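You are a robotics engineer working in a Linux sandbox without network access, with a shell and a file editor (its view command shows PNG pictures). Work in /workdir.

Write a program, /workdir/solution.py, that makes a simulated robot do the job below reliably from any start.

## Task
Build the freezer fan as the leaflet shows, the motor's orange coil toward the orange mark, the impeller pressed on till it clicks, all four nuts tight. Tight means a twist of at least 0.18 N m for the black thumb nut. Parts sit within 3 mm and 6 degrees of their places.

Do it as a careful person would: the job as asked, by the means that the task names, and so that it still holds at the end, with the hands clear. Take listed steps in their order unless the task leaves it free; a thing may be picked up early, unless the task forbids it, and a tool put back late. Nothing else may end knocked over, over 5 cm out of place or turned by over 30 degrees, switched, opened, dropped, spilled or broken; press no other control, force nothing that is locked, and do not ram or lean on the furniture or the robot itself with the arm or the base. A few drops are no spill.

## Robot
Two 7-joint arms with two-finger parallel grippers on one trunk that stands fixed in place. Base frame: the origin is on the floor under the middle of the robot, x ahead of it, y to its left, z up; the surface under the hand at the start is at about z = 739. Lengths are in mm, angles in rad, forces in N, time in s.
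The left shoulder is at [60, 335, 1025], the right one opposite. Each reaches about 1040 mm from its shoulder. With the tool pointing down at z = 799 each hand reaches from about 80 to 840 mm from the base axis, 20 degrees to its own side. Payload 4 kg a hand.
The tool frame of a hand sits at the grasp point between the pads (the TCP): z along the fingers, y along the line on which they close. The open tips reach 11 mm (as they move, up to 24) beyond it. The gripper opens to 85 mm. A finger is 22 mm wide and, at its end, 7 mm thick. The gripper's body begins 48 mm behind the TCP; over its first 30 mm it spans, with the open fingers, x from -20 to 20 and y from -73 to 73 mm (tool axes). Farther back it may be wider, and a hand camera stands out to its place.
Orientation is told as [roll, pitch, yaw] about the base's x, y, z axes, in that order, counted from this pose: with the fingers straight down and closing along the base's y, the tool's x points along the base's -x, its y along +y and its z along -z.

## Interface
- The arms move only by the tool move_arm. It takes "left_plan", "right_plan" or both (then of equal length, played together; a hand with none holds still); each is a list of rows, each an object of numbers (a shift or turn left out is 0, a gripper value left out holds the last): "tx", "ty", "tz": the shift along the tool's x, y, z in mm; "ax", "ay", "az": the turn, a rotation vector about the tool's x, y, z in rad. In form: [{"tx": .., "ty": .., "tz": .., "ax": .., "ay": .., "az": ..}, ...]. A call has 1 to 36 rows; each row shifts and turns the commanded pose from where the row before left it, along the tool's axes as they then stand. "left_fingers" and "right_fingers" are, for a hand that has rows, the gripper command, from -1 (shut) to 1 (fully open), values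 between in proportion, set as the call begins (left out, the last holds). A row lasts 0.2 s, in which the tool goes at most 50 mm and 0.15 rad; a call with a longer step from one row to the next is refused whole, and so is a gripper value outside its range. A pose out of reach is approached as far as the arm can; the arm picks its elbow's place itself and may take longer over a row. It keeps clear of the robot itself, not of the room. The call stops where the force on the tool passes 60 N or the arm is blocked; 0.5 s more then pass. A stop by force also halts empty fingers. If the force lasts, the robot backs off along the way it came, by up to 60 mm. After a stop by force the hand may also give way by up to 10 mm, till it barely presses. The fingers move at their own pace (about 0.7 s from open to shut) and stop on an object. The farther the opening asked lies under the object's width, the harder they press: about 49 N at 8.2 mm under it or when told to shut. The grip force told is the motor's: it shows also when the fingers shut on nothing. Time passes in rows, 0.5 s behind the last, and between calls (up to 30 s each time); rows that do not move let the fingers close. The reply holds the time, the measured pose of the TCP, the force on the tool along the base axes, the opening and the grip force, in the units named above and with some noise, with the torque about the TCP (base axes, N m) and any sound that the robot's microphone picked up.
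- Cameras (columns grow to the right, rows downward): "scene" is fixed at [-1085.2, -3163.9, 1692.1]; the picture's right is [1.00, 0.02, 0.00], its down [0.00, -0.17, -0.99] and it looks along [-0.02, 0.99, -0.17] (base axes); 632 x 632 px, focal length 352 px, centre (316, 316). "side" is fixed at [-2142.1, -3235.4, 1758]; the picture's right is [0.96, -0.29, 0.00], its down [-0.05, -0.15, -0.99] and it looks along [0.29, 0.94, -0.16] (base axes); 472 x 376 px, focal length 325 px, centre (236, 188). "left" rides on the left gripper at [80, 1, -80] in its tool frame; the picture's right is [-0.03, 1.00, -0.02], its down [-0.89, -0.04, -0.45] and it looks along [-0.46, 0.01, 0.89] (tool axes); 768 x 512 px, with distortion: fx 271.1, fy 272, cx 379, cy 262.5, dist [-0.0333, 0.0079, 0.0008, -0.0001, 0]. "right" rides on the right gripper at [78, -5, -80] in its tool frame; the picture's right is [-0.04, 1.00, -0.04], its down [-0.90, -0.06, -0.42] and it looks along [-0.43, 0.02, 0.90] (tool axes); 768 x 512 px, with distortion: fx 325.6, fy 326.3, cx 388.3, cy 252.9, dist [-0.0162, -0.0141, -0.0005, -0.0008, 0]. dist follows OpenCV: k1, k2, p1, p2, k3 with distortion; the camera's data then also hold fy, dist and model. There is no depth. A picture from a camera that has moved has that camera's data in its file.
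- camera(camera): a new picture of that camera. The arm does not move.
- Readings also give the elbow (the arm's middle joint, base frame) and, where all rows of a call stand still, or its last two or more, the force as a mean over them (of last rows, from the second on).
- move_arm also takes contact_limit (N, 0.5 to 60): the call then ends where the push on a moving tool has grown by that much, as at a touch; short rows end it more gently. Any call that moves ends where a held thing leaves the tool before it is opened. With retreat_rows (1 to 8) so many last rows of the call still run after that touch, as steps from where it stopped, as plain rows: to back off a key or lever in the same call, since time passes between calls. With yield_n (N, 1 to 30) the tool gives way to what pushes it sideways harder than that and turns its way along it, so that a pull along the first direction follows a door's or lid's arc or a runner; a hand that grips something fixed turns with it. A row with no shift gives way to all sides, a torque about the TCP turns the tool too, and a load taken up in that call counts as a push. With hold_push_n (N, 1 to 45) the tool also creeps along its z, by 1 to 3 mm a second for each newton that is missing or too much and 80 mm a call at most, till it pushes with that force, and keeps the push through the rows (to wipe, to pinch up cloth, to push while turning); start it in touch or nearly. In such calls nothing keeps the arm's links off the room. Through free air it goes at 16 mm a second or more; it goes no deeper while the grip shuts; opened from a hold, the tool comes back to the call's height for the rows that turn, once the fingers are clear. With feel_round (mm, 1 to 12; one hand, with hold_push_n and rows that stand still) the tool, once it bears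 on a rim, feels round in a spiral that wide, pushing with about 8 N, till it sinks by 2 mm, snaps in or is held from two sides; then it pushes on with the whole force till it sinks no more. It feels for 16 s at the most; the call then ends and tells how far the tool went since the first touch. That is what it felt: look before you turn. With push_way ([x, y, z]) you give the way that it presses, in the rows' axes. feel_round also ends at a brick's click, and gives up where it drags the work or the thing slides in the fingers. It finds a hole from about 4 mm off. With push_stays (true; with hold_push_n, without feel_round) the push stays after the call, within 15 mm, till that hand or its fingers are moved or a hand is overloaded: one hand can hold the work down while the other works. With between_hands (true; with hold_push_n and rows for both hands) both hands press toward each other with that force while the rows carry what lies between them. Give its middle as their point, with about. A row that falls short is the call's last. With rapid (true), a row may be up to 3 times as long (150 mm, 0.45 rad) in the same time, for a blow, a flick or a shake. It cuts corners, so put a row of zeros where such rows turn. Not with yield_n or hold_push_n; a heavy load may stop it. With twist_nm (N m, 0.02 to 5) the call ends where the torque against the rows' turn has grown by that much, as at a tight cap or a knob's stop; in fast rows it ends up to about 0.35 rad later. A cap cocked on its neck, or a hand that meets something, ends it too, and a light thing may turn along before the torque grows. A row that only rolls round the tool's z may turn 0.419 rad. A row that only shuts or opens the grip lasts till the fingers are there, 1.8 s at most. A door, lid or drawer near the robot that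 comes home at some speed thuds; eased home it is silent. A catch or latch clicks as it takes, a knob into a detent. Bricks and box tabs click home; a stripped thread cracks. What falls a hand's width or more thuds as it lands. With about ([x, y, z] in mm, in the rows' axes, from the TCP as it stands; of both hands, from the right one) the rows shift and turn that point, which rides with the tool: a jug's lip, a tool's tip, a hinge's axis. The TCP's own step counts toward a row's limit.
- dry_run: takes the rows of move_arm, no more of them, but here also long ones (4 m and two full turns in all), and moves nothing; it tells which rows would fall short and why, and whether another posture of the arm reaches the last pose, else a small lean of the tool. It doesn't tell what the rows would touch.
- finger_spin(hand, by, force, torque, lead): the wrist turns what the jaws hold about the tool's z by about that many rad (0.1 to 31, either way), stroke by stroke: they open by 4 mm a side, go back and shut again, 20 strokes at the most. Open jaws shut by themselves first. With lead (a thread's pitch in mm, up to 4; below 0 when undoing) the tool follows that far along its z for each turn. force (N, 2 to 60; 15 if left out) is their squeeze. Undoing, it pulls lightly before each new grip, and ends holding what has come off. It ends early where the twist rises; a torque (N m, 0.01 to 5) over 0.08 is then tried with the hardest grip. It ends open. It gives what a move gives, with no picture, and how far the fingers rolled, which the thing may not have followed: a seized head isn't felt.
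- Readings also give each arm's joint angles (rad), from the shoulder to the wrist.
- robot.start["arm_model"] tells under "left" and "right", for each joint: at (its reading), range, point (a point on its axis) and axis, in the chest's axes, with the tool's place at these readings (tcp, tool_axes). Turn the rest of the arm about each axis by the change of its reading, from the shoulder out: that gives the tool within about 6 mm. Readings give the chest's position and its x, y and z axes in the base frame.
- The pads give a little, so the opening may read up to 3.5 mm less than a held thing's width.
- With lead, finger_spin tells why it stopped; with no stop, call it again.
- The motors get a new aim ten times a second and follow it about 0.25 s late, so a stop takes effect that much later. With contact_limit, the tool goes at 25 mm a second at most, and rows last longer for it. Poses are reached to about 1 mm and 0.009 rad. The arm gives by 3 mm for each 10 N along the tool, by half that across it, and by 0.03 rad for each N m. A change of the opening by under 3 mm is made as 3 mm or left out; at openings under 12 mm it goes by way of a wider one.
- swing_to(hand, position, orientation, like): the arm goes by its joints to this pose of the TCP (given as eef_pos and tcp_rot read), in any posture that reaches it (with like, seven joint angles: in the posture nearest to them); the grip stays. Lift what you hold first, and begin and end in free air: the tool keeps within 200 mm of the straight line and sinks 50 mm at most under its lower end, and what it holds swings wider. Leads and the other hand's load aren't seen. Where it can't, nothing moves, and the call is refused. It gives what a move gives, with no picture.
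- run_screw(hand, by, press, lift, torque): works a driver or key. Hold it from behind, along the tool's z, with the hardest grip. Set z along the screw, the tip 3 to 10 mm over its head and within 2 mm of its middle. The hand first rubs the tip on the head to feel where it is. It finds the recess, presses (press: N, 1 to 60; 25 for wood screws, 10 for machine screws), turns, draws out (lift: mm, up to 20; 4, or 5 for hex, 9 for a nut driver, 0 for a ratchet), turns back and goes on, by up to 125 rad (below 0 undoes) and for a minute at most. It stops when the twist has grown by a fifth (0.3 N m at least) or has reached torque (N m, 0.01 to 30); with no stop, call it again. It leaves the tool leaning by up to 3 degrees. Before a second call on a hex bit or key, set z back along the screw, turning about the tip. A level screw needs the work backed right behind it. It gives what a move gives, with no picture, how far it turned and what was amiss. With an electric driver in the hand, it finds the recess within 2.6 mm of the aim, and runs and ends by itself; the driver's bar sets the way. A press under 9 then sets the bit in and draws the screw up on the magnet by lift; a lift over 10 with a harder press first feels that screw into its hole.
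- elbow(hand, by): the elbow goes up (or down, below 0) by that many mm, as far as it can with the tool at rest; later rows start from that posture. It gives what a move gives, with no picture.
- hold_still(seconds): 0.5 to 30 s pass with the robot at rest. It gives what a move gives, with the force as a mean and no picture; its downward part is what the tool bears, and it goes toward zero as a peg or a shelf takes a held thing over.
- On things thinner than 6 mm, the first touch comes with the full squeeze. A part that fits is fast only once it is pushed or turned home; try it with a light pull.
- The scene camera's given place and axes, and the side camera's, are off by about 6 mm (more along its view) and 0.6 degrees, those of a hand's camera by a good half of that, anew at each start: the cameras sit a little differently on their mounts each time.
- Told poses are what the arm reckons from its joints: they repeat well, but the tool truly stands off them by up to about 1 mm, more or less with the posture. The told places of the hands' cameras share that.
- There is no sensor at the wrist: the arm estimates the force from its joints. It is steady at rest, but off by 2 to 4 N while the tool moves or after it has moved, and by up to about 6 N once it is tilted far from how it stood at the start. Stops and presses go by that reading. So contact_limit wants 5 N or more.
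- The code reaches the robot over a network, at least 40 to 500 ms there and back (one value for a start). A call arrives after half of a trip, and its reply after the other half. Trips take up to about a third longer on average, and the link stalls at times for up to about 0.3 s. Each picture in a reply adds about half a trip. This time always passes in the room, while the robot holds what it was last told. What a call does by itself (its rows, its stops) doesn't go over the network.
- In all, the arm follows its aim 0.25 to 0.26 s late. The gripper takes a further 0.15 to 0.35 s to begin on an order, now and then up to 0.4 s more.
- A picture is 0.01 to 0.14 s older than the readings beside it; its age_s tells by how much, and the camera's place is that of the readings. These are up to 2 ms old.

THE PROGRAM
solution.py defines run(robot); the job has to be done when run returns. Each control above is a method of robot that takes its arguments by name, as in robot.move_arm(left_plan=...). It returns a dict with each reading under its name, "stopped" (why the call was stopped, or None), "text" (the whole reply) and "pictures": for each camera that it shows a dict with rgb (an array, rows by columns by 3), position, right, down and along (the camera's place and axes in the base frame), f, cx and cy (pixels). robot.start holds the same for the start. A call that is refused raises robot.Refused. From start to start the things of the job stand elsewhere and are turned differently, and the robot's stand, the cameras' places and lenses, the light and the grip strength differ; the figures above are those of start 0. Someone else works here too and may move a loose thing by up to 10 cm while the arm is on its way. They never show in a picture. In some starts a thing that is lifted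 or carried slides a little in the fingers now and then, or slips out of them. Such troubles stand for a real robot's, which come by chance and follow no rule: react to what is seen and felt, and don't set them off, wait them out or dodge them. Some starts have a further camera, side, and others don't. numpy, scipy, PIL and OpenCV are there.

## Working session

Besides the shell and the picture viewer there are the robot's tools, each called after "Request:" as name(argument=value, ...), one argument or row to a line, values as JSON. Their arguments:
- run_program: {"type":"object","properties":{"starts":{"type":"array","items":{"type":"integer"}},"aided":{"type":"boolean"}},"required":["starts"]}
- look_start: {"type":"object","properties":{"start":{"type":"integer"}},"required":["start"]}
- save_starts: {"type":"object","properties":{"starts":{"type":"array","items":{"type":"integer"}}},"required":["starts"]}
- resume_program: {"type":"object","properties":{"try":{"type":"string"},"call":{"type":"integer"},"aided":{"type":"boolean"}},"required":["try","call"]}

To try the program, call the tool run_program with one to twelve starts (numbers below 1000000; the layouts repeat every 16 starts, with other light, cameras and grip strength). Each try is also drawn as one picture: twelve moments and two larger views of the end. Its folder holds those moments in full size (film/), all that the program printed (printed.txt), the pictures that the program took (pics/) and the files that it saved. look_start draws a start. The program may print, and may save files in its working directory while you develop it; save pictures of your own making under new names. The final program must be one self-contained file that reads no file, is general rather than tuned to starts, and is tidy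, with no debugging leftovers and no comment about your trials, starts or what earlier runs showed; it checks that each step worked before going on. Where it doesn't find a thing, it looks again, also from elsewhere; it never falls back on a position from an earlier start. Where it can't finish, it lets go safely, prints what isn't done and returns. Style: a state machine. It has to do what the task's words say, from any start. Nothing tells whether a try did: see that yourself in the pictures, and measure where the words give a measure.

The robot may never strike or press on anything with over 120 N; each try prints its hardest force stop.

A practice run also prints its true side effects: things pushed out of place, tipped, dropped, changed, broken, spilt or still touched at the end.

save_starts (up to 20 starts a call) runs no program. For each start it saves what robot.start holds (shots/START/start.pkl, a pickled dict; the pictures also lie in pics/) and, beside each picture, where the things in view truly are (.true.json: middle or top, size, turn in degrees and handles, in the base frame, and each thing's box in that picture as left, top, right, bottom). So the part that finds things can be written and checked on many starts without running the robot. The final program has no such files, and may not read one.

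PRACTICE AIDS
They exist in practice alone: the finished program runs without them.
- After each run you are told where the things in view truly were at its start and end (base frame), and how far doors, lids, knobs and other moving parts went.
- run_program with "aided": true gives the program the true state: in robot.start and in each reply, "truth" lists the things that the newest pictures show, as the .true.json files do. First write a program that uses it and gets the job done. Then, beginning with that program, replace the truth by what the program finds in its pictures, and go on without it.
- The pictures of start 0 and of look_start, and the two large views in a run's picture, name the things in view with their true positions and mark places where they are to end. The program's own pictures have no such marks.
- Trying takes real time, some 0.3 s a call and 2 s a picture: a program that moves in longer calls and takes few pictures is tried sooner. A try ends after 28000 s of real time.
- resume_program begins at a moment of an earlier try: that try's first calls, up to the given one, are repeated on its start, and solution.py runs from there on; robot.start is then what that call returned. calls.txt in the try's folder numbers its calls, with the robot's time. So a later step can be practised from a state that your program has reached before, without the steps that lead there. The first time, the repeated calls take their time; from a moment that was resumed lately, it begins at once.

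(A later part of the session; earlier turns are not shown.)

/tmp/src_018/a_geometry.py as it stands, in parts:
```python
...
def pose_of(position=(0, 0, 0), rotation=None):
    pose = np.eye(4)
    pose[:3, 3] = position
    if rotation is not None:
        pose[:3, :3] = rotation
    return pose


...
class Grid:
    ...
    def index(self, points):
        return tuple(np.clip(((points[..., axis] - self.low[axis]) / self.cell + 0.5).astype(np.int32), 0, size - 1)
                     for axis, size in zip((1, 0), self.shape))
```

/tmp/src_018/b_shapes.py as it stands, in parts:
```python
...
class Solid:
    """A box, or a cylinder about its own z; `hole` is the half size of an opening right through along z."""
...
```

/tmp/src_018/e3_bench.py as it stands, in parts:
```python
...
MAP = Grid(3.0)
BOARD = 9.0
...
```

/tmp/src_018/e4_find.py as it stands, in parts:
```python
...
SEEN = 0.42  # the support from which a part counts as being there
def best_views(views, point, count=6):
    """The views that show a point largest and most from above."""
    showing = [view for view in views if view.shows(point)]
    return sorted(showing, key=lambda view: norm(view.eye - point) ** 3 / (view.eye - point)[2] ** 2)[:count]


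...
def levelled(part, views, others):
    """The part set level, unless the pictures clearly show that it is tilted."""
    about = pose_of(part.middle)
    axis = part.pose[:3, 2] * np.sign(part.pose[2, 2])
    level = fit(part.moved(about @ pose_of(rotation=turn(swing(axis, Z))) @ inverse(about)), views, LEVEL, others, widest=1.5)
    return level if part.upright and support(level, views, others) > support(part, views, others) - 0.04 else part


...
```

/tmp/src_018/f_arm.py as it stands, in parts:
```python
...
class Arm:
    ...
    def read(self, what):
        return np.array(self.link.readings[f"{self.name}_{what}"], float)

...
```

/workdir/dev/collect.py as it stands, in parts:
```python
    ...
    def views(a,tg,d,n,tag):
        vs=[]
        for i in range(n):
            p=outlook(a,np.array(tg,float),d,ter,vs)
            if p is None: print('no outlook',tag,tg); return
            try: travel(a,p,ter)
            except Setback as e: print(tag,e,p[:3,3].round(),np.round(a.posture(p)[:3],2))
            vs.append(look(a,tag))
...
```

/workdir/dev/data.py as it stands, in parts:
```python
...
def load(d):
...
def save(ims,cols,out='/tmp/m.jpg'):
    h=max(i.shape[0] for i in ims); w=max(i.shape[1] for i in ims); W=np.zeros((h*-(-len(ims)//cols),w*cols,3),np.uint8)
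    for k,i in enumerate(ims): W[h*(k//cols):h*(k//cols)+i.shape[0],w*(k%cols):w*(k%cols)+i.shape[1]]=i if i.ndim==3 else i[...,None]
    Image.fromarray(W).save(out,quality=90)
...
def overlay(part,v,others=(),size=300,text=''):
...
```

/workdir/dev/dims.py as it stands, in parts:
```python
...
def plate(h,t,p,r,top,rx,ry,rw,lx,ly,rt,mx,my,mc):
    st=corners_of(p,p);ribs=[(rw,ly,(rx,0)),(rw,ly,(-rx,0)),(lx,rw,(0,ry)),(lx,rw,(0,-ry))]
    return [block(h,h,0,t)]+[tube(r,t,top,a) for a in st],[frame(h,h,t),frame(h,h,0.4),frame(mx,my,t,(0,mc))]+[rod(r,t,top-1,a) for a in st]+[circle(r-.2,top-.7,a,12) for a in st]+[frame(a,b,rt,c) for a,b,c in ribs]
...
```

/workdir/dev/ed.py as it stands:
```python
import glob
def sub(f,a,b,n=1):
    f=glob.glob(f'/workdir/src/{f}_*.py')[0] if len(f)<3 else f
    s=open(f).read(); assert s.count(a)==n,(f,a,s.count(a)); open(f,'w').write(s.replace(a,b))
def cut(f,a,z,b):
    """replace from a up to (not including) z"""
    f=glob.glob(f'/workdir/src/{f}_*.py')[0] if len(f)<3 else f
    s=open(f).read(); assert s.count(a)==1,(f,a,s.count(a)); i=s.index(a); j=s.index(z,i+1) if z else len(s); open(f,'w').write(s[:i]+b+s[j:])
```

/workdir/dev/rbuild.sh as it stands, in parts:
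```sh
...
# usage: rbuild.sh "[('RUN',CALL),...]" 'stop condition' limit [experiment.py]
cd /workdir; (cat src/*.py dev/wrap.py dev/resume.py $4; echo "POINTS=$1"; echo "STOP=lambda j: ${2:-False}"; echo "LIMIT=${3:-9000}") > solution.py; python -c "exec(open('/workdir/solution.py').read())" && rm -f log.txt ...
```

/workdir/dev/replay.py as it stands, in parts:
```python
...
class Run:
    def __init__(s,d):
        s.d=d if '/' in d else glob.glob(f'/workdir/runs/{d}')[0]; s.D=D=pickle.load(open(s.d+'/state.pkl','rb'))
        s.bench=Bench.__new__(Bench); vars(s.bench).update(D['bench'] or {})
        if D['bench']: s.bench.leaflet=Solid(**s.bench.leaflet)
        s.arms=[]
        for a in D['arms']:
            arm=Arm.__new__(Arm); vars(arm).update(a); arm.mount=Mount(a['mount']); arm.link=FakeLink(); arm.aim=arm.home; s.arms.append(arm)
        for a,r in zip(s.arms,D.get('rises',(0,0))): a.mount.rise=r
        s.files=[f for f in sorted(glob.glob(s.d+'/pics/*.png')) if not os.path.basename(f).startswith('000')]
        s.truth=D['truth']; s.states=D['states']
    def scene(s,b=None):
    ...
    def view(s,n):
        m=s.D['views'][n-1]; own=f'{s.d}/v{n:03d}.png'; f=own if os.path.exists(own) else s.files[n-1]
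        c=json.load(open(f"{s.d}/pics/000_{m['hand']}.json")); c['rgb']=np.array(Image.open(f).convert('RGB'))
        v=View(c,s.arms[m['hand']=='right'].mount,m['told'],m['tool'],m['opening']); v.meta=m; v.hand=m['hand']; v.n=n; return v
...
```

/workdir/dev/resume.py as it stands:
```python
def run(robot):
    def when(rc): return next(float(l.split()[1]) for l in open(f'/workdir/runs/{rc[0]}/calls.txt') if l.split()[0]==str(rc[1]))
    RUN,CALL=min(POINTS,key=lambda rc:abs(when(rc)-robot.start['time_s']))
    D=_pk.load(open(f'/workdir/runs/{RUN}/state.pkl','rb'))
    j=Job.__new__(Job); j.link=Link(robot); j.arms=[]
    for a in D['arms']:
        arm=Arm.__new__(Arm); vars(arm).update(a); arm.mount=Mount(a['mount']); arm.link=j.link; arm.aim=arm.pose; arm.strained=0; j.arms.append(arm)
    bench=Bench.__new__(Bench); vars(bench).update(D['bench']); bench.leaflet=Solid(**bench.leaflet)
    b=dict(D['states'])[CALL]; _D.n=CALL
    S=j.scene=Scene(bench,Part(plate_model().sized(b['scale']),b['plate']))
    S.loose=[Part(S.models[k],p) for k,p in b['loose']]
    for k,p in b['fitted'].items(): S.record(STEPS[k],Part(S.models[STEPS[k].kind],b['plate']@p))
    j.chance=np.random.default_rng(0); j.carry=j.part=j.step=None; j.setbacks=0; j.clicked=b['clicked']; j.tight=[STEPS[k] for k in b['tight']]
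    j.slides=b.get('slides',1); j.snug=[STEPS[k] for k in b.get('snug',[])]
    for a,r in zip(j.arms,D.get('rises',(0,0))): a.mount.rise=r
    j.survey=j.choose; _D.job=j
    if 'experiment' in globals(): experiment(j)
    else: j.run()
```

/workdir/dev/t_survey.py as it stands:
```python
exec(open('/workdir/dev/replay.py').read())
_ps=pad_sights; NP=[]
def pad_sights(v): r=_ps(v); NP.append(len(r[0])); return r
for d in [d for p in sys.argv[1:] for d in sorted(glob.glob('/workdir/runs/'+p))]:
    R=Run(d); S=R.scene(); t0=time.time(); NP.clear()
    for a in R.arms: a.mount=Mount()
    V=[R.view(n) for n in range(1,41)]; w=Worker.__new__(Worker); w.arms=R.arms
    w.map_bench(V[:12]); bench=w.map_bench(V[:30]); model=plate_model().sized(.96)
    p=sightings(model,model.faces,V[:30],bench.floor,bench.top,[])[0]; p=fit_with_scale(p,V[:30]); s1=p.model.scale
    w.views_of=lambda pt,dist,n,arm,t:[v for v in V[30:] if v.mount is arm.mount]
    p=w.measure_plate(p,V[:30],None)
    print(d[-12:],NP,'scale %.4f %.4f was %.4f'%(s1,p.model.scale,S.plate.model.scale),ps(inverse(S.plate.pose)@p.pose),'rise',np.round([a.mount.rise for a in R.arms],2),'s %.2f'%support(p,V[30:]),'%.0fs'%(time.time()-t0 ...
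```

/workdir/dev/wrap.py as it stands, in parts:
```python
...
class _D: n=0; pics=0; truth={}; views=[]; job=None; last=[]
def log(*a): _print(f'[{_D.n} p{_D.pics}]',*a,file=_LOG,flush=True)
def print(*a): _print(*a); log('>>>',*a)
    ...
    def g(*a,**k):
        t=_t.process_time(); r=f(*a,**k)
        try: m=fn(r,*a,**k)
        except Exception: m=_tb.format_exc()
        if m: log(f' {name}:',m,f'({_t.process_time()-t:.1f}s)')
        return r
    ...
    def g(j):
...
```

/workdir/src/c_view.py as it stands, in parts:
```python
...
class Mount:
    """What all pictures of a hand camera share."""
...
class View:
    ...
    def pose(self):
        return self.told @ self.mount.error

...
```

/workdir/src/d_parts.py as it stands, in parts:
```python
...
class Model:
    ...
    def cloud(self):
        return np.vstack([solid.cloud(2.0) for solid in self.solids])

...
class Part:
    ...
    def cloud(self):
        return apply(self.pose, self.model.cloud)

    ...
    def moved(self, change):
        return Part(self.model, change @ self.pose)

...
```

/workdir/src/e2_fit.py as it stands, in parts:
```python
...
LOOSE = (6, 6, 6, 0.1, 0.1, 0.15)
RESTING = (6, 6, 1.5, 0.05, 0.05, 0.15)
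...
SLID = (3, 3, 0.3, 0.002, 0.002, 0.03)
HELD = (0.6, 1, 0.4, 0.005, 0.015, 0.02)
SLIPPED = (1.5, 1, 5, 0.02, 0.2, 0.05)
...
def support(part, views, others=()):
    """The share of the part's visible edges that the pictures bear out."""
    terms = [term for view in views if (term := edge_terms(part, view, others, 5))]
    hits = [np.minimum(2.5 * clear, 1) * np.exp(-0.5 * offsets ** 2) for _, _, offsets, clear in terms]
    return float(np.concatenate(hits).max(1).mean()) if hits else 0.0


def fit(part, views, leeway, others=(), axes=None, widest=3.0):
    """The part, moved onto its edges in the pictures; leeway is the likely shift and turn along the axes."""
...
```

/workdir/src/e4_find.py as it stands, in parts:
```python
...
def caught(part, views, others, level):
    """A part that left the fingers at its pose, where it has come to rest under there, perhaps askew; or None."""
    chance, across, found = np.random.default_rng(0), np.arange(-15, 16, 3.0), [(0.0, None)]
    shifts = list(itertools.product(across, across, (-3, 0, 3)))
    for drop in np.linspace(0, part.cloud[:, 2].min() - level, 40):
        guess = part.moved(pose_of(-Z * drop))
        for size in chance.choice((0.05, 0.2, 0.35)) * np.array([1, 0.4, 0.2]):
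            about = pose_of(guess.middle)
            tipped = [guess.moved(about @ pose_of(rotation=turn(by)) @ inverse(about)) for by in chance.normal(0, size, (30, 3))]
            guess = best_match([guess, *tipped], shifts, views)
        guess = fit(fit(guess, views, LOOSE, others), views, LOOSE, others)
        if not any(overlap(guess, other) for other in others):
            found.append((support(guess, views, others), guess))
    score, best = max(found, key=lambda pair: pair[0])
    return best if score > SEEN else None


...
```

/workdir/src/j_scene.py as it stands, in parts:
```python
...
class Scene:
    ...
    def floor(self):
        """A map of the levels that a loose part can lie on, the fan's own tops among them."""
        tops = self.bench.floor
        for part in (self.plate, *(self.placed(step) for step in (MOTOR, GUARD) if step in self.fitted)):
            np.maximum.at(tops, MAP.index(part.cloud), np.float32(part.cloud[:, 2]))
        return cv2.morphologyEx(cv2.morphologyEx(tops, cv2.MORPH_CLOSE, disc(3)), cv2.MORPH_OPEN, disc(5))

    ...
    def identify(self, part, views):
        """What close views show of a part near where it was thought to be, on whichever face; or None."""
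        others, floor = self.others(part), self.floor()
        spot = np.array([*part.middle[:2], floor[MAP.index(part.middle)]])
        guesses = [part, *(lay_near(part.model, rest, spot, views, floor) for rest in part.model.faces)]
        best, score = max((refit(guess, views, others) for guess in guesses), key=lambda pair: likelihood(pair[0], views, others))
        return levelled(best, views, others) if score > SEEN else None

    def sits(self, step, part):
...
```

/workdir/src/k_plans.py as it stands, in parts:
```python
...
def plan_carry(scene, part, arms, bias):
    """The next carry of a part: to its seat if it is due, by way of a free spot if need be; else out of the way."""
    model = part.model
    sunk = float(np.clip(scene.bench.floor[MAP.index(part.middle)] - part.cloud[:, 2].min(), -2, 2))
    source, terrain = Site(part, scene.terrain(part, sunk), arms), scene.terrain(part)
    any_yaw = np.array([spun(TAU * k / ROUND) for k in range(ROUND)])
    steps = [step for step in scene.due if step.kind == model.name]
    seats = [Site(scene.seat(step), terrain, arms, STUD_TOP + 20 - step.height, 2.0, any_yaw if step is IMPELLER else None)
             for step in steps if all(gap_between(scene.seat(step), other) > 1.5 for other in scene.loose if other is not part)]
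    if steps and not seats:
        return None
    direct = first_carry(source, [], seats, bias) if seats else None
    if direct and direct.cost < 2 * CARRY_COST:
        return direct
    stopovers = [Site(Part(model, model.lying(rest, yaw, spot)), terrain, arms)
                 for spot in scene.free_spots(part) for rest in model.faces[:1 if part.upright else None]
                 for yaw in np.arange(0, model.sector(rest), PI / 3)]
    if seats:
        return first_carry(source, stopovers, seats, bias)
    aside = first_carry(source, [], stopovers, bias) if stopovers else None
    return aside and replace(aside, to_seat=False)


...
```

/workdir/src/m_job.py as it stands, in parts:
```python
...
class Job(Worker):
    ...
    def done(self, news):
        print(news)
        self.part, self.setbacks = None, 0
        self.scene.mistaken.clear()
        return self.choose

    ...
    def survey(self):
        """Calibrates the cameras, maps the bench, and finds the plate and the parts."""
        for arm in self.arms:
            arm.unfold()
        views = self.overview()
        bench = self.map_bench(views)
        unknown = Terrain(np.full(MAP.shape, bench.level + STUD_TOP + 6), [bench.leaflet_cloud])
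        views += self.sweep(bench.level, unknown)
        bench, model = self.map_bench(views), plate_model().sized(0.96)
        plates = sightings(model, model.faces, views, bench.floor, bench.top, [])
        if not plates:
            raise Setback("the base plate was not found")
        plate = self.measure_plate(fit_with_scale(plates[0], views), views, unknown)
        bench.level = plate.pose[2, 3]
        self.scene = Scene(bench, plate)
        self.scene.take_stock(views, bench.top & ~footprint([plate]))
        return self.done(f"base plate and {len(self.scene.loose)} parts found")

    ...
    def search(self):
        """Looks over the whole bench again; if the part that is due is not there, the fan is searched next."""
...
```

```bash
cd /workdir && cat dev/t_hand.py; python - <<'E'
exec(open('/workdir/dev/ed.py').read())
sub('dev/t_survey.py',"    print(d[-12:]","    pickle.dump(dict(mounts=[(a.mount.error,a.mount.rise) for a in R.arms],level=p.pose[2,3]),open(f'/workdir/dev/new_{d[-12:]}.pkl','wb'))\n    print(d[-12:]")
sub('dev/replay.py',"        s.files=","""        if os.path.exists(f:=f'/workdir/dev/new_{s.d[-12:]}.pkl') and not os.environ.get('OLD'):
            N=pickle.load(open(f,'rb')); s.bench.level=N['level']
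            for a,m in zip(s.arms,N['mounts']): a.mount=Mount(*m)
        s.files=""")
E
(python dev/t_survey.py '018*' > /tmp/a.txt & python dev/t_survey.py '017*' > /tmp/b.txt; wait); ls dev/new_* | wc -l; grep -h "identify: cushion" runs/01[78]*/log.txt | sed -E 's/ +/ /g' | cut -c1-130
```

```text
exec(open('/workdir/dev/replay.py').read())
import re
for d in [d for p in sys.argv[1:] for d in sorted(glob.glob('/workdir/runs/'+p))]:
    R=Run(d); k=0; t0=time.time()
    for l in open(d+'/log.txt'):
        if m:=re.search(r' p(\d+)\]  line_up: off \[([^\]]*)\]',l):
            n=int(m[1]); wl=float(m[2].split()[2]); S=R.at(n); v=R.view(n)
            if wl<5.5 : continue
            r=in_hand(S.load,v,S.others()); k+=1; sh=r.middle-S.load.middle; tn=np.degrees(rotvec_of(r.pose@inverse(S.load.pose)))
            c=apply(v.tool@r.pose,(r.model.cloud.min(0)+r.model.cloud.max(0))/2); ts=[t for t in v.meta['truth'] if 'centre' in t and kind(t)==r.model.name]
            e=c-min((np.array(t['centre']) for t in ts),key=lambda p:norm(p-c)) if ts else np.zeros(3)
            if norm(sh)>1.3 or norm(tn)>2 or norm(e)>3.8: print(d[14:],n,r.model.name,'shift',sh,'turn',tn,'err',e,flush=True)
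    print(d[14:],k,f'{(time.time()-t0)/k:.1f}s each')
20
[108 p46] identify: cushion [500.5 59.1 748.1] y80.4 t0.0 moved 3.2 s=0.75 TRUTH d=[-0.5 -0.9 -0.1] y-100.0 t0 (2.2s)
[109 p46] identify: cushion [541.7 122.3 755.5] y88.7 t0.0 moved 0.3 s=0.76 TRUTH d=[-0.3 -1.7 -1.9] y-91.0 t0 (2.4s)
[96 p43] identify: cushion [400.9 257.8 739.2] y83.9 t0.0 moved 2.5 s=0.68 TRUTH d=[-0.1 -0.2 -1.3] y-96.0 t0 (2.5s)
[96 p43] identify: cushion [454.4 236.8 747.8] y84.5 t0.0 moved 2.9 s=0.72 TRUTH d=[-0.6 -0.2 -0.3] y-95.0 t0 (2.4s)
[129 p53] identify: cushion [591.8 139. 740.2] y88.5 t0.0 moved 1.0 s=0.81 TRUTH d=[-0.2 -0. 0.8] y-91.0 t0 (2.0s)
[109 p46] identify: cushion [489.8 163.9 738.5] y85.2 t0.0 moved 3.2 s=0.73 TRUTH d=[ 0.8 0.9 -1.8] y-95.0 t0 (2.0s)
[108 p46] identify: cushion [494.9 248.2 744.2] y86.4 t0.0 moved 5.0 s=0.64 TRUTH d=[-0.1 0.2 0.6] y-94.0 t0 (2.2s)
[135 p55] identify: cushion [527.9 287. 747. ] y92.3 t0.0 moved 5.0 s=0.59 TRUTH d=[-0.1 -1. 1.7] y-88.0 t0 (2.2s)
[96 p43] identify: cushion [456.6 208.8 739.4] y89.0 t0.0 moved 5.0 s=0.74 TRUTH d=[-0.4 -0.2 0.2] y-91.0 t0 (2.4s)
[109 p46] identify: cushion [502.8 143.7 745.6] y86.7 t0.0 moved 2.2 s=0.70 TRUTH d=[-0.2 -0.3 -2.5] y-93.0 t0 (2.4s)
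[116 p46] identify: cushion [541.5 122.6 757.4] y88.7 t0.0 moved 3.3 s=0.78 TRUTH d=[-0.5 -1.4 -0.1] y-91.0 t0 (2.1s)
[104 p43] identify: cushion [400.6 258.1 739.7] y84.0 t0.0 moved 2.5 s=0.69 TRUTH d=[-0.4 0.1 -0.8] y-96.0 t0 (2.6s)
[192 p77] identify: cushion [401.9 258.6 739.4] y82.0 t0.0 moved 6.3 s=0.68 TRUTH d=[-1.1 -0.4 -1.1] y-98.0 t0 (2.1s)
[115 p46] identify: cushion [591.7 139. 739.2] y88.4 t0.0 moved 3.8 s=0.81 TRUTH d=[-0.3 0. -0.2] y-91.0 t0 (1.9s)
[116 p46] identify: cushion [526.9 287.8 742.3] y92.0 t0.0 moved 1.5 s=0.56 TRUTH d=[-1.1 -0.2 -3.1] y-88.0 t0 (2.4s)
[147 p57] identify: cushion [596.1 59. 741.7] y-1.0 t0.0 moved 2.9 s=0.59 TRUTH d=[ 0.1 -1. -3.6] y-1.0 t5 (2.4s)
[105 p43] identify: cushion [345.8 336.8 749.2] y175.7 t0.0 moved 1.4 s=0.57 TRUTH d=[-1.2 0.8 -2.8] y-4.0 t0 (2.3s)
[123 p50] identify: cushion [346.3 336.2 750.6] y175.7 t0.0 moved 1.6 s=0.63 TRUTH d=[-0.7 0.2 -1.4] y-4.0 t0 (2.0s)
[116 p46] identify: cushion [560.6 313.2 740.8] y124.8 t0.0 moved 5.2 s=0.60 TRUTH d=[ 0.6 -0.8 0.5] y125.0 t0 (1.9s)
[136 p53] identify: cushion [481.3 279.3 740.3] y94.9 t0.0 moved 2.0 s=0.58 TRUTH d=[-0.7 0.3 -2. ] y-85.0 t0 (2.0s)
[117 p46] identify: cushion [467.4 155. 743.6] y89.8 t0.0 moved 7.5 s=0.62 TRUTH d=[-0.6 -1. 3.1] y-90.0 t0 (2.0s)
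[205 p80] identify: cushion [467.7 153.7 742.8] y88.8 t0.0 moved 3.5 s=0.52 TRUTH d=[-0.3 -1.3 2.4] y-91.0 t0 (2.0s)
[117 p46] identify: cushion [501. 203.7 755.6] y96.4 t0.0 moved 2.0 s=0.76 TRUTH d=[-0. -0.3 0.1] y-84.0 t0 (2.1s)
[117 p46] identify: cushion [434.4 348.7 750. ] y19.1 t0.0 moved 4.6 s=0.74 TRUTH d=[ 0.4 0.7 -0.1] y-161.0 t0 (2.0s)
```

```bash
cd /workdir && cat > dev/t_ident2.py <<'E'
exec(open('/workdir/dev/replay.py').read())
C=pickle.load(open('/workdir/dev/cal.pkl','rb'))
for run,c in C.items():
    if not run.startswith(sys.argv[1]): continue
    R=Run(run); S0=R.scene()
    for n,k,pose,e,hand in c['cases']:
        if len(sys.argv)>2 and k!=sys.argv[2]: continue
        V=[R.view(i) for i in (n-2,n-1,n)]; part=Part(S0.models[k],pose); rise=V[0].mount.rise
        Q=[fit(fit(part.moved(pose_of(Z*(dz-e[2]+rise))),V,LOOSE),V,LOOSE,widest=1.5) for dz in (-5,-3,0,3,5)]
        print(run,n,k,*[f'{(e+q.middle-part.middle)[2]-rise:+.1f} {support(q,V):.2f} |' for q in Q],flush=True)
E
python dev/t_ident2.py 01 cushion
```

```text
017_start160 46 cushion -0.3 0.75 | -0.3 0.75 | -0.3 0.75 | -0.3 0.75 | -0.3 0.75 |
017_start164 46 cushion +0.0 0.76 | +0.0 0.76 | +0.0 0.76 | +0.0 0.76 | +0.0 0.76 |
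017_start165 43 cushion -0.4 0.69 | -0.4 0.69 | -0.4 0.69 | -0.5 0.69 | -0.4 0.69 |
017_start167 43 cushion -0.2 0.71 | -0.2 0.71 | -0.2 0.71 | -0.2 0.71 | -0.2 0.71 |
017_start168 53 cushion +0.2 0.81 | +0.2 0.81 | +0.2 0.81 | +0.2 0.81 | +0.2 0.81 |
017_start169 46 cushion -0.3 0.76 | -0.3 0.76 | -0.3 0.76 | -0.3 0.76 | -0.3 0.76 |
017_start170 46 cushion -1.7 0.58 | -1.7 0.58 | -1.7 0.58 | -1.7 0.58 | -1.7 0.58 |
017_start171 55 cushion -0.5 0.59 | -0.5 0.59 | -0.5 0.59 | -0.5 0.59 | -0.5 0.59 |
017_start172 43 cushion +0.3 0.73 | +0.3 0.73 | +0.3 0.73 | +0.3 0.73 | +0.3 0.73 |
017_start174 46 cushion -0.8 0.69 | -0.9 0.69 | -0.9 0.69 | -0.9 0.69 | -0.8 0.69 |
018_start164 46 cushion +0.3 0.76 | +0.3 0.76 | +0.3 0.76 | +0.3 0.76 | +0.3 0.76 |
018_start165 43 cushion +0.2 0.70 | +0.2 0.70 | +0.2 0.70 | +0.2 0.70 | +0.2 0.70 |
018_start165 77 cushion -0.4 0.68 | -0.4 0.70 | -0.4 0.70 | -0.4 0.70 | -0.4 0.70 |
018_start168 46 cushion +0.1 0.80 | +0.1 0.80 | +0.1 0.80 | +0.1 0.80 | +0.1 0.80 |
018_start171 46 cushion -3.0 0.59 | -3.0 0.59 | -3.0 0.59 | -3.0 0.59 | -3.0 0.59 |
018_start173 43 cushion -2.3 0.60 | -2.3 0.60 | -2.3 0.60 | -2.3 0.60 | -2.3 0.60 |
018_start173 50 cushion -0.9 0.63 | -0.9 0.62 | -0.9 0.62 | -1.0 0.62 | -0.9 0.62 |
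018_start177 46 cushion -0.0 0.60 | -0.0 0.60 | -0.0 0.60 | -0.0 0.60 | -0.0 0.60 |
018_start178 53 cushion -0.1 0.60 | -0.1 0.60 | -0.1 0.60 | -0.1 0.60 | -0.1 0.60 |
018_start179 46 cushion +1.1 0.67 | +1.1 0.67 | +1.1 0.67 | +1.1 0.67 | +1.1 0.67 |
018_start179 80 cushion +0.5 0.55 | +0.5 0.55 | +0.5 0.55 | +0.5 0.55 | +0.5 0.55 |
018_start182 46 cushion +0.4 0.76 | +0.4 0.76 | +0.4 0.76 | +0.4 0.76 | +0.4 0.76 |
018_start191 46 cushion +0.2 0.73 | +0.2 0.73 | +0.2 0.73 | +0.2 0.73 | +0.2 0.73 |
```

```bash
cd /workdir && cat > /tmp/c1.py <<'E'
exec(open('/workdir/dev/replay.py').read())
C=pickle.load(open('/workdir/dev/cal.pkl','rb')); ims=[]
for run,N in (('018_start171',46),('018_start168',46)):
    R=Run(run); S0=R.scene()
    n,k,pose,e,hand=[c for c in C[run]['cases'] if c[0]==N][0]
    V=[R.view(i) for i in (n-2,n-1,n)]; part=Part(S0.models[k],pose)
    q=fit(part.moved(pose_of(Z*(-e[2]+V[0].mount.rise))),V,(3,3,.001,.0001,.0001,.1)); print([t for t in R.truth if 'cushion' in t['name']][0],S0.plate.model.scale)
    ims+=[overlay(q,v,size=520) for v in V]
save(ims,3)
E
python /tmp/c1.py
```

```text
{'name': 'motor cushion', 'centre': [528.0, 288.0, 752.0], 'size': [59.0, 47.0, 13.0], 'yaw': -88.0, 'tilt': 0, 'foot_top_z': [746.0, 759.0]} 0.9489601234432099
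{'name': 'motor cushion', 'centre': [592.0, 139.0, 746.0], 'size': [58.0, 47.0, 13.0], 'yaw': -91.0, 'tilt': 0, 'foot_top_z': [740.0, 753.0]} 0.9433275118166411
```

View /tmp/m.jpg

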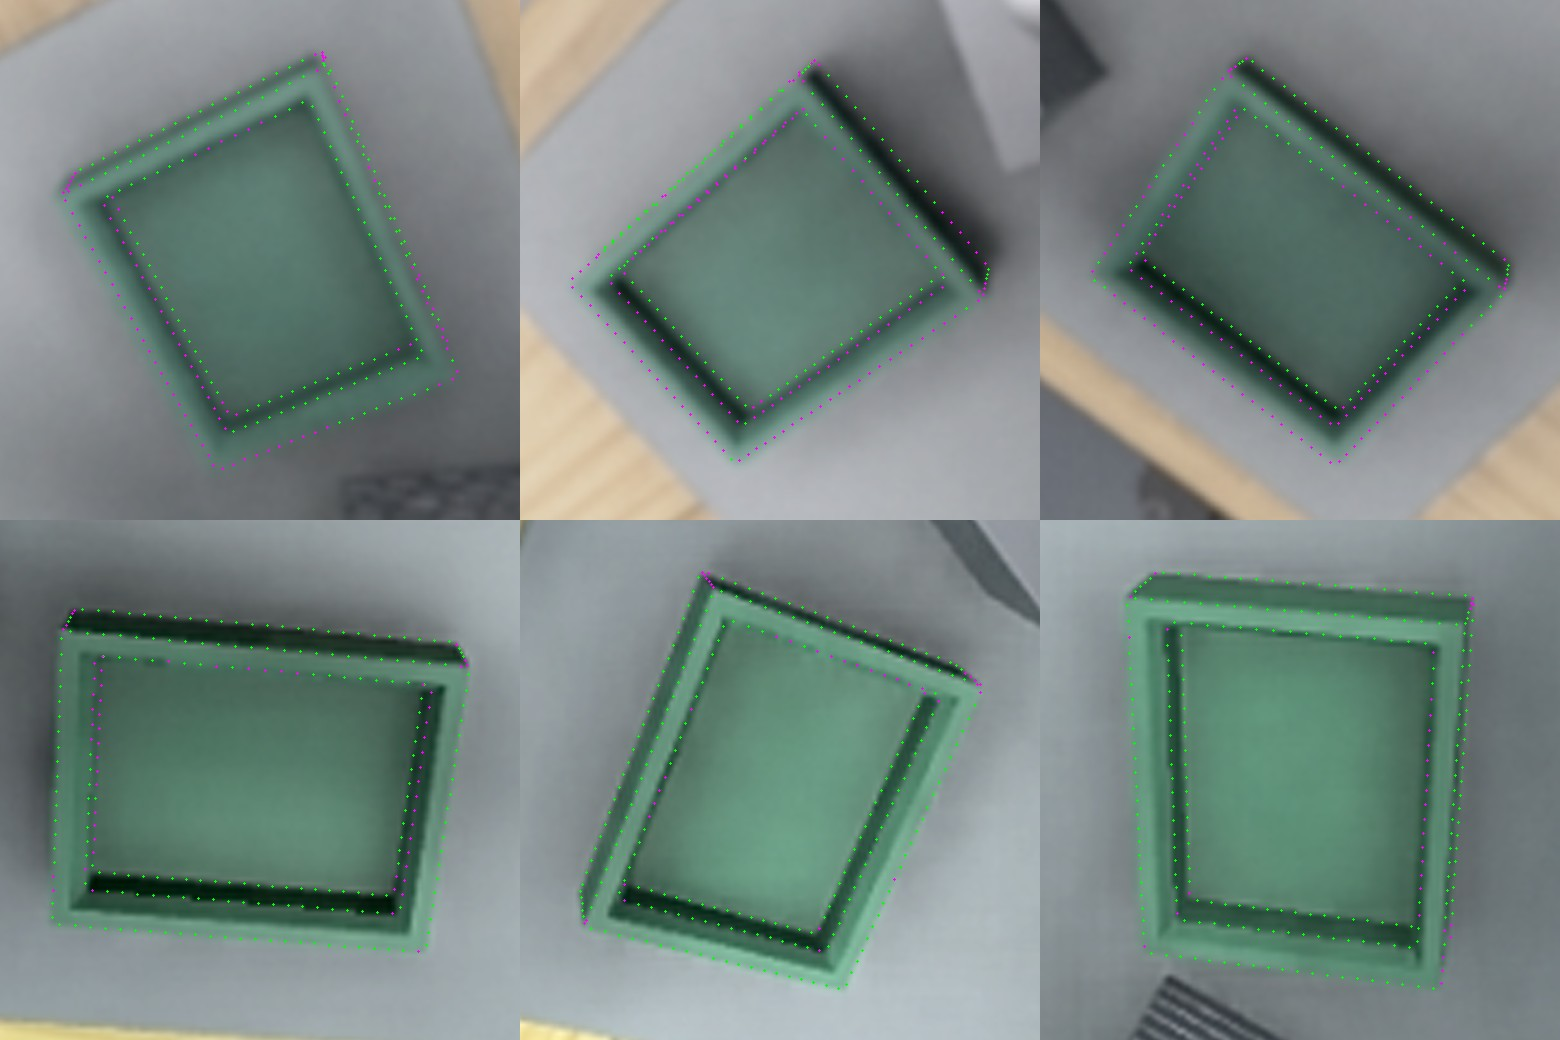

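```bash
cd /workdir && grep -n "BOARD" src/e3*.py | head -5; cat > /tmp/c2.py <<'E'
exec(open('/workdir/dev/replay.py').read())
C=pickle.load(open('/workdir/dev/cal.pkl','rb')); K={}
for run,c in C.items():
    R=Run(run); S0=R.scene(); H=[]; T=[]
    for n,k,pose,e,hand in c['cases']:
        V=[R.view(i) for i in (n-2,n-1,n)]; part=Part(S0.models[k],pose); rise=V[0].mount.rise
        q=levelled(fit(fit(part,V,LOOSE),V,LOOSE,widest=1.5),V,()); h=q.cloud[:,2].min()-R.bench.level-rise
        err=(e+q.middle-part.middle)[2]-rise; K.setdefault(k,[]).append(err)
        if 5<h<13 and q.upright: H.append(h); T.append(h-err)
    print(run,'scale %.3f'%S0.plate.model.scale,'seen %.2f±%.2f true %.2f'%(np.median(H),np.std(H),np.mean(T)))
for k,v in K.items(): print(k,len(v),'%.2f±%.2f'%(np.mean(v),np.std(v)),np.round([min(v),max(v)],1))
E
python /tmp/c2.py
```

```text
4:BOARD = 9.0
88:        wood = woodiness(views, level + BOARD / 2)
102:        return np.float32(self.level + BOARD * self.boards)
017_start160 scale 0.968 seen 7.96±0.19 true 7.82
017_start164 scale 0.936 seen 8.96±0.19 true 9.04
017_start165 scale 0.926 seen 9.34±0.27 true 9.01
017_start167 scale 0.996 seen 8.58±0.41 true 8.59
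017_start168 scale 0.943 seen 8.97±0.31 true 8.95
017_start169 scale 0.947 seen 9.76±0.21 true 10.02
017_start170 scale 0.926 seen 8.88±0.49 true 8.44
017_start171 scale 0.949 seen 10.21±0.41 true 9.76
017_start172 scale 0.978 seen 8.22±0.20 true 8.18
017_start174 scale 0.978 seen 8.78±0.31 true 8.87
018_start164 scale 0.936 seen 8.91±0.26 true 8.79
018_start165 scale 0.926 seen 9.56±0.21 true 9.22
018_start168 scale 0.943 seen 8.95±0.19 true 8.74
018_start171 scale 0.949 seen 10.11±1.02 true 9.80
018_start173 scale 0.997 seen 8.33±0.72 true 8.33
018_start177 scale 0.966 seen 9.85±0.25 true 9.92
018_start178 scale 0.956 seen 8.77±0.28 true 9.04
018_start179 scale 0.938 seen 9.52±0.29 true 8.33
018_start182 scale 0.924 seen 9.23±0.23 true 8.89
018_start191 scale 0.984 seen 10.03±0.30 true 9.85
cushion 23 -0.24±0.82 [-3.   1.1]
motor 20 0.48±0.48 [-0.3  1.6]
drip ring 20 0.16±0.39 [-0.6  1.1]
impeller 22 0.01±0.47 [-0.6  1. ]
spacer 83 0.17±0.43 [-0.7  1.4]
shroud 19 0.06±0.38 [-0.8  0.7]
guard 20 0.29±0.49 [-0.4  1.3]
nut 76 0.14±0.35 [-0.7  0.9]
```

```bash
cd /workdir && sed -n 78,108p src/e3_bench.py; cat > /tmp/c3.py <<'E'
exec(open('/workdir/dev/replay.py').read())
for d in sorted(glob.glob('/workdir/runs/01[78]*')):
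    R=Run(d); S=R.scene(); V=[R.view(n) for n in range(1,31)]
    H=[]
    for p in S.loose:
        p=p.moved(pose_of(Z*(R.bench.level+9-p.cloud[:,2].min()))) if p.cloud[:,2].min()>R.bench.level+5 else None
        if p: H.append(fit(p,best_views(V,p.middle),RESTING).cloud[:,2].min()-R.bench.level)
    print(d[-12:],len(H),'%.2f ± %.2f'%(np.median(H),np.std(H)))
E
python /tmp/c3.py
```

```text
    mask = np.zeros(MAP.shape, bool)
    mask[MAP.index(max(options, key=lambda option: option[0])[1])] = True
    return hull(mask)


class Bench:
    """The bench top as maps, with the two boards that the parts lie on and the leaflet behind them."""

    def __init__(self, views, points, level):
        self.level = level
        wood = woodiness(views, level + BOARD / 2)
        self.leaflet = find_leaflet(points, wood, level)
        cells = MAP.points(level)
        beside, _, before = np.moveaxis(apply(inverse(self.leaflet.pose), cells), -1, 0)
        planks = hull(sum(patch for patch in patches(wood > 0.65, 12) if patch[cells[..., 0] > 450].any()))
        self.top = planks & ((before > 2) | (np.abs(beside) > self.leaflet.half[0]))
        self.front = cells[..., 0][self.top & (np.abs(cells[..., 1] - 400) < 50)].min()
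        grey = ndimage.binary_fill_holes(self.top & (wood < 0.45))
        self.boards = np.zeros(MAP.shape, bool)
        for patch in sorted(patches(grey, 90), key=lambda patch: norm(cells[patch].mean(0)[:2]))[:2]:
            self.boards |= board_around(cells[patch].mean(0), grey)

    @property
    def floor(self):
        return np.float32(self.level + BOARD * self.boards)

    @cached_property
    def leaflet_cloud(self):
        return self.leaflet.cloud(2.0)


017_start160 13 8.12 ± 0.35
017_start164 13 8.77 ± 1.07
017_start165 13 8.81 ± 0.46
017_start167 13 8.20 ± 0.36
017_start168 13 8.92 ± 0.28
017_start169 13 9.36 ± 0.35
017_start170 13 7.96 ± 0.40
017_start171 13 9.49 ± 0.54
017_start172 13 7.91 ± 0.24
017_start174 13 8.85 ± 0.47
018_start164 12 8.63 ± 0.28
018_start165 14 8.89 ± 0.99
018_start168 13 8.53 ± 0.37
018_start171 13 9.43 ± 0.55
018_start173 14 8.05 ± 0.58
018_start177 12 9.35 ± 0.45
018_start178 13 7.94 ± 0.92
018_start179 12 8.94 ± 0.67
018_start182 13 8.96 ± 0.74
018_start191 12 9.60 ± 0.43
```

```bash
cd /workdir && cat > /tmp/e.py <<'E'
exec(open('dev/ed.py').read())
sub('e3','''        self.level = level
        wood''','''        self.level, self.board = level, BOARD
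        wood''')
sub('e3','self.level + BOARD * self.boards','self.level + self.board * self.boards')
sub('d','''    @property
    def upright(self):''','''    @property
    def foot(self):
        return self.cloud[:, 2].min()

    @property
    def upright(self):''')
sub('e4','part.cloud[:, 2].min() - level','part.foot - level')
sub('k','part.cloud[:, 2].min(), -2, 2)','part.foot, -2, 2)')
sub('m','''        return self.done(f"base plate and''','''        bench.board = np.median([BOARD, *(part.foot - bench.level for part in self.scene.loose if part.foot > bench.level + 5)])
        return self.done(f"base plate and''')
sub('j','''        return levelled(best, views, others) if score > SEEN else None
''','''        best = levelled(best, views, others)
        sunk = floor[MAP.index(best.middle)] + views[0].mount.rise - best.foot
        if 0 < sunk < 4.5 and best.upright:
            best = fit(best.moved(pose_of(Z * sunk)), views, GROUNDED, others, widest=1.5)
        return best if score > SEEN else None
''')
sub('e2','''HELD = (''','''GROUNDED = (3, 3, 0.01, 0.001, 0.001, 0.03)
HELD = (''')
sub('dev/replay.py',"        if D['bench']: s.bench.leaflet","        vars(s.bench).setdefault('board',9.0)\n        if D['bench']: s.bench.leaflet")
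sub('dev/resume.py',"bench.leaflet=Solid(**bench.leaflet)","bench.leaflet=Solid(**bench.leaflet); vars(bench).setdefault('board',9.0)")
E
python /tmp/e.py; cat > dev/tw.py <<'E'
import re,sys,glob,numpy as np
for d in [d for p in sys.argv[1:] for d in sorted(glob.glob('/workdir/runs/'+p))]:
    L=open(d+'/log.txt').read().split('\n'); print(d[-12:],[l[-12:] for l in L if 'aimed' in l]); cur=[]
    for l in L:
        if m:=re.search(r'twist_about: (\S+) F\[([^\]]*)\] Mz (\S+) \| F\[([^\]]*)\] Mz (\S+)',l): cur.append([float(m[1]),float(m[3]),float(m[5])])
        if m:=re.search(r"move_a \{'plan': 2\}.* w (\S+) (\S+)",l): g=m[2]
        if '>>>' in l and cur:
            A=np.array(cur); cur=[]; A=np.round(100*(A[0]-A[1:])).astype(int)
            print('  g',g[:2],'lev',*A[:,0],'| hMz',*A[:,1],'| sMz',*-A[:,2])
E
python dev/tw.py '018*'; grep -h -o "heard[^|(]*" runs/018*/log.txt | sort | uniq -c
```

```text
018_start164 ['] aimed 0.32']
  g 58 lev 24 38 41 | hMz 16 39 13 | sMz -44 4 -17
  g 0. lev 6 11 20 22 9 16 5 5 11 | hMz -36 -21 -25 -1 -28 -41 -21 -12 -38 | sMz 7 3 17 -27 -22 5 7 -12 10
  g 0. lev 8 11 15 40 41 | hMz 38 21 -2 23 13 | sMz -12 5 25 23 14
  g 0. lev 28 47 | hMz 39 0 | sMz 15 28
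  g 57 lev 53 56 | hMz 31 44 | sMz -50 4
018_start165 ['] aimed 0.32']
  g 44 lev -2 6 17 10 5 13 31 13 9 | hMz -7 3 -22 -10 2 -27 2 -26 -11 | sMz -4 -4 25 28 12 27 29 31 24
  g 0. lev 18 20 17 24 28 30 42 | hMz -9 55 46 -6 39 49 29 | sMz -10 -5 20 4 -14 26 42
  g 43 lev 30 22 37 34 | hMz -69 -1 -45 -24 | sMz -18 -13 24 10
  g 0. lev 28 43 | hMz -13 20 | sMz 22 33
  g 0. lev 6 7 22 33 46 | hMz 24 34 56 63 34 | sMz -38 -3 15 35 -4
018_start168 ['] aimed 0.32']
  g 0. lev 2 1 -1 -5 -3 -3 7 11 6 | hMz 0 33 32 -7 -21 29 -19 -1 13 | sMz 16 -12 14 32 18 33 21 31 6
  g 0. lev 7 17 16 24 27 32 39 | hMz -64 -66 -54 -59 -22 -28 -14 | sMz -15 -11 22 -14 17 8 1
  g 0. lev -1 6 3 7 3 -5 -6 -2 -11 | hMz -48 -58 -52 -4 -13 -53 -75 -18 -59 | sMz -17 -33 -21 -11 0 -29 -4 17 -14
  g 0. lev 10 24 29 26 23 22 31 42 | hMz 11 41 37 -9 15 30 13 -4 | sMz -35 -32 -10 -20 -47 -35 -9 -20
  g 0. lev 8 12 9 17 21 1 -7 11 9 | hMz 71 72 7 0 37 -11 39 30 15 | sMz 11 -12 -33 -31 0 -35 -54 -29 -25
  g 53 lev 15 14 16 35 33 | hMz 21 -2 26 -1 0 | sMz 1 -2 20 11 8
  g 0. lev 13 14 16 18 24 26 48 | hMz -1 -9 56 54 1 17 55 | sMz 6 7 -2 16 11 5 -29
018_start171 ['] aimed 0.75']
  g 79 lev 20 28 44 52 64 56 44 34 41 | hMz -22 11 -20 -7 22 7 12 12 20 | sMz 3 35 11 30 23 31 17 -2 27
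  g 0. lev 0 2 -4 2 5 16 30 18 -32 | hMz -8 -15 -25 -12 -17 4 -10 -22 -14 | sMz 15 1 -13 6 -4 8 -5 -16 -27
  g 80 lev 26 33 50 56 65 63 49 27 38 | hMz -19 -18 -21 -12 -1 -6 -2 -9 14 | sMz 17 -14 -16 16 37 38 8 -13 8
  g 0. lev 11 16 -2 35 27 22 9 30 24 | hMz 10 -23 -12 18 5 14 -5 20 17 | sMz 33 -31 -22 18 -4 -6 -59 1 8
  g 0. lev 25 23 38 56 65 63 74 29 21 | hMz -29 -21 -5 -9 -31 -19 -9 -24 -44 | sMz -20 -2 9 15 13 29 5 9 -11
018_start173 ['] aimed 0.75']
  g 95 lev 0 33 26 31 63 57 76 91 | hMz -32 -31 -54 -42 20 -16 -25 -25 | sMz -1 48 -2 -14 -10 17 66 60
  g 0. lev -3 -7 -4 7 12 38 57 75 87 | hMz 12 -15 -12 -37 -43 -78 -70 16 19 | sMz 23 -12 47 12 25 7 4 73 83
  g 95 lev -6 -14 -11 -5 2 20 14 52 50 | hMz -60 9 -30 -14 -15 -24 -19 -32 -32 | sMz 37 5 57 63 30 32 32 111 29
  g 0. lev 0 -13 -9 -29 -33 0 14 28 23 | hMz 15 19 -3 -3 44 -21 21 17 13 | sMz 42 56 9 9 42 -19 69 24 70
018_start177 ['] aimed 0.75']
  g 69 lev 3 24 38 36 52 46 40 26 35 | hMz -7 -18 -9 -29 -33 -8 11 -10 -30 | sMz -11 -9 -11 31 -21 26 23 -12 5
  g 0. lev -1 -4 18 26 41 48 57 59 54 | hMz 38 4 22 -1 24 31 10 6 23 | sMz 24 -6 -19 6 42 40 47 60 72
  g 0. lev 25 31 30 31 43 49 51 55 41 | hMz -16 -29 -17 -23 -52 -7 -12 -50 -83 | sMz 16 21 15 3 6 19 27 -4 11
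  g 0. lev 36 42 29 27 40 45 57 64 50 | hMz -36 -24 2 -34 -26 -23 -35 -9 -57 | sMz -37 -32 2 -18 19 26 15 13 -14
018_start178 ['] aimed 0.75']
  g 0. lev -3 0 -6 3 13 0 23 54 68 | hMz 20 -28 -15 6 -18 40 4 13 -29 | sMz -5 25 -47 23 -9 35 -6 45 49
  g 75 lev 14 37 31 32 44 42 58 45 63 | hMz -35 28 22 -23 -37 -55 -5 14 32 | sMz -56 -50 -15 -13 -28 -36 3 -3 -3
  g 75 lev 10 35 38 34 32 41 10 46 48 | hMz -18 33 -6 50 41 18 -27 -14 35 | sMz -7 10 15 23 5 45 69 34 62
  g 0. lev 29 24 6 16 21 33 34 21 30 | hMz 66 48 14 -13 51 15 -56 -43 2 | sMz 29 16 5 42 38 50 19 11 20
018_start179 ['] aimed 0.75']
018_start182 ['] aimed 0.32']
  g 57 lev 4 26 34 35 | hMz -28 -14 -31 4 | sMz -11 39 -19 27
  g 0. lev 8 13 20 25 31 39 | hMz -31 -3 -1 -33 -31 -48 | sMz 30 47 29 55 51 43
  g 0. lev 1 29 26 6 2 6 9 10 10 | hMz 0 -14 4 -18 1 -6 6 -4 -43 | sMz 35 -13 34 9 -22 14 30 2 -18
  g 0. lev 14 30 29 2 57 65 | hMz -17 18 8 26 25 41 | sMz 41 37 39 15 39 48
  g 0. lev 8 2 7 6 8 2 3 8 6 | hMz 38 9 25 2 6 32 3 35 35 | sMz 3 4 21 31 41 8 25 33 22
  g 0. lev 12 29 31 24 21 29 21 4 23 | hMz -22 -2 10 -6 -7 33 -19 -12 39 | sMz -27 -1 -31 -69 -2 7 -43 -37 -1
018_start191 ['] aimed 0.75']
  g 0. lev 3 30 22 32 15 30 17 30 52 | hMz 8 -8 -1 18 -15 16 0 -12 42 | sMz -19 14 51 48 24 -8 8 40 40
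  g 0. lev -25 -7 -7 -3 -4 -4 1 8 19 | hMz -49 -27 12 9 -11 -19 63 70 19 | sMz -22 -13 -7 11 -16 -3 40 38 34
  g 0. lev -5 25 -6 17 11 20 34 34 42 | hMz -28 5 -8 -23 -57 13 0 -7 -52 | sMz 3 14 77 41 4 48 22 41 81
  g 0. lev 49 60 61 75 79 | hMz -15 -32 -29 -79 -59 | sMz 53 54 72 69 67
  g 76 lev 24 17 46 41 53 74 67 72 74 | hMz 72 -23 71 32 72 52 66 -1 36 | sMz 78 23 34 58 62 68 79 73 41
     10 heard: snap 
```

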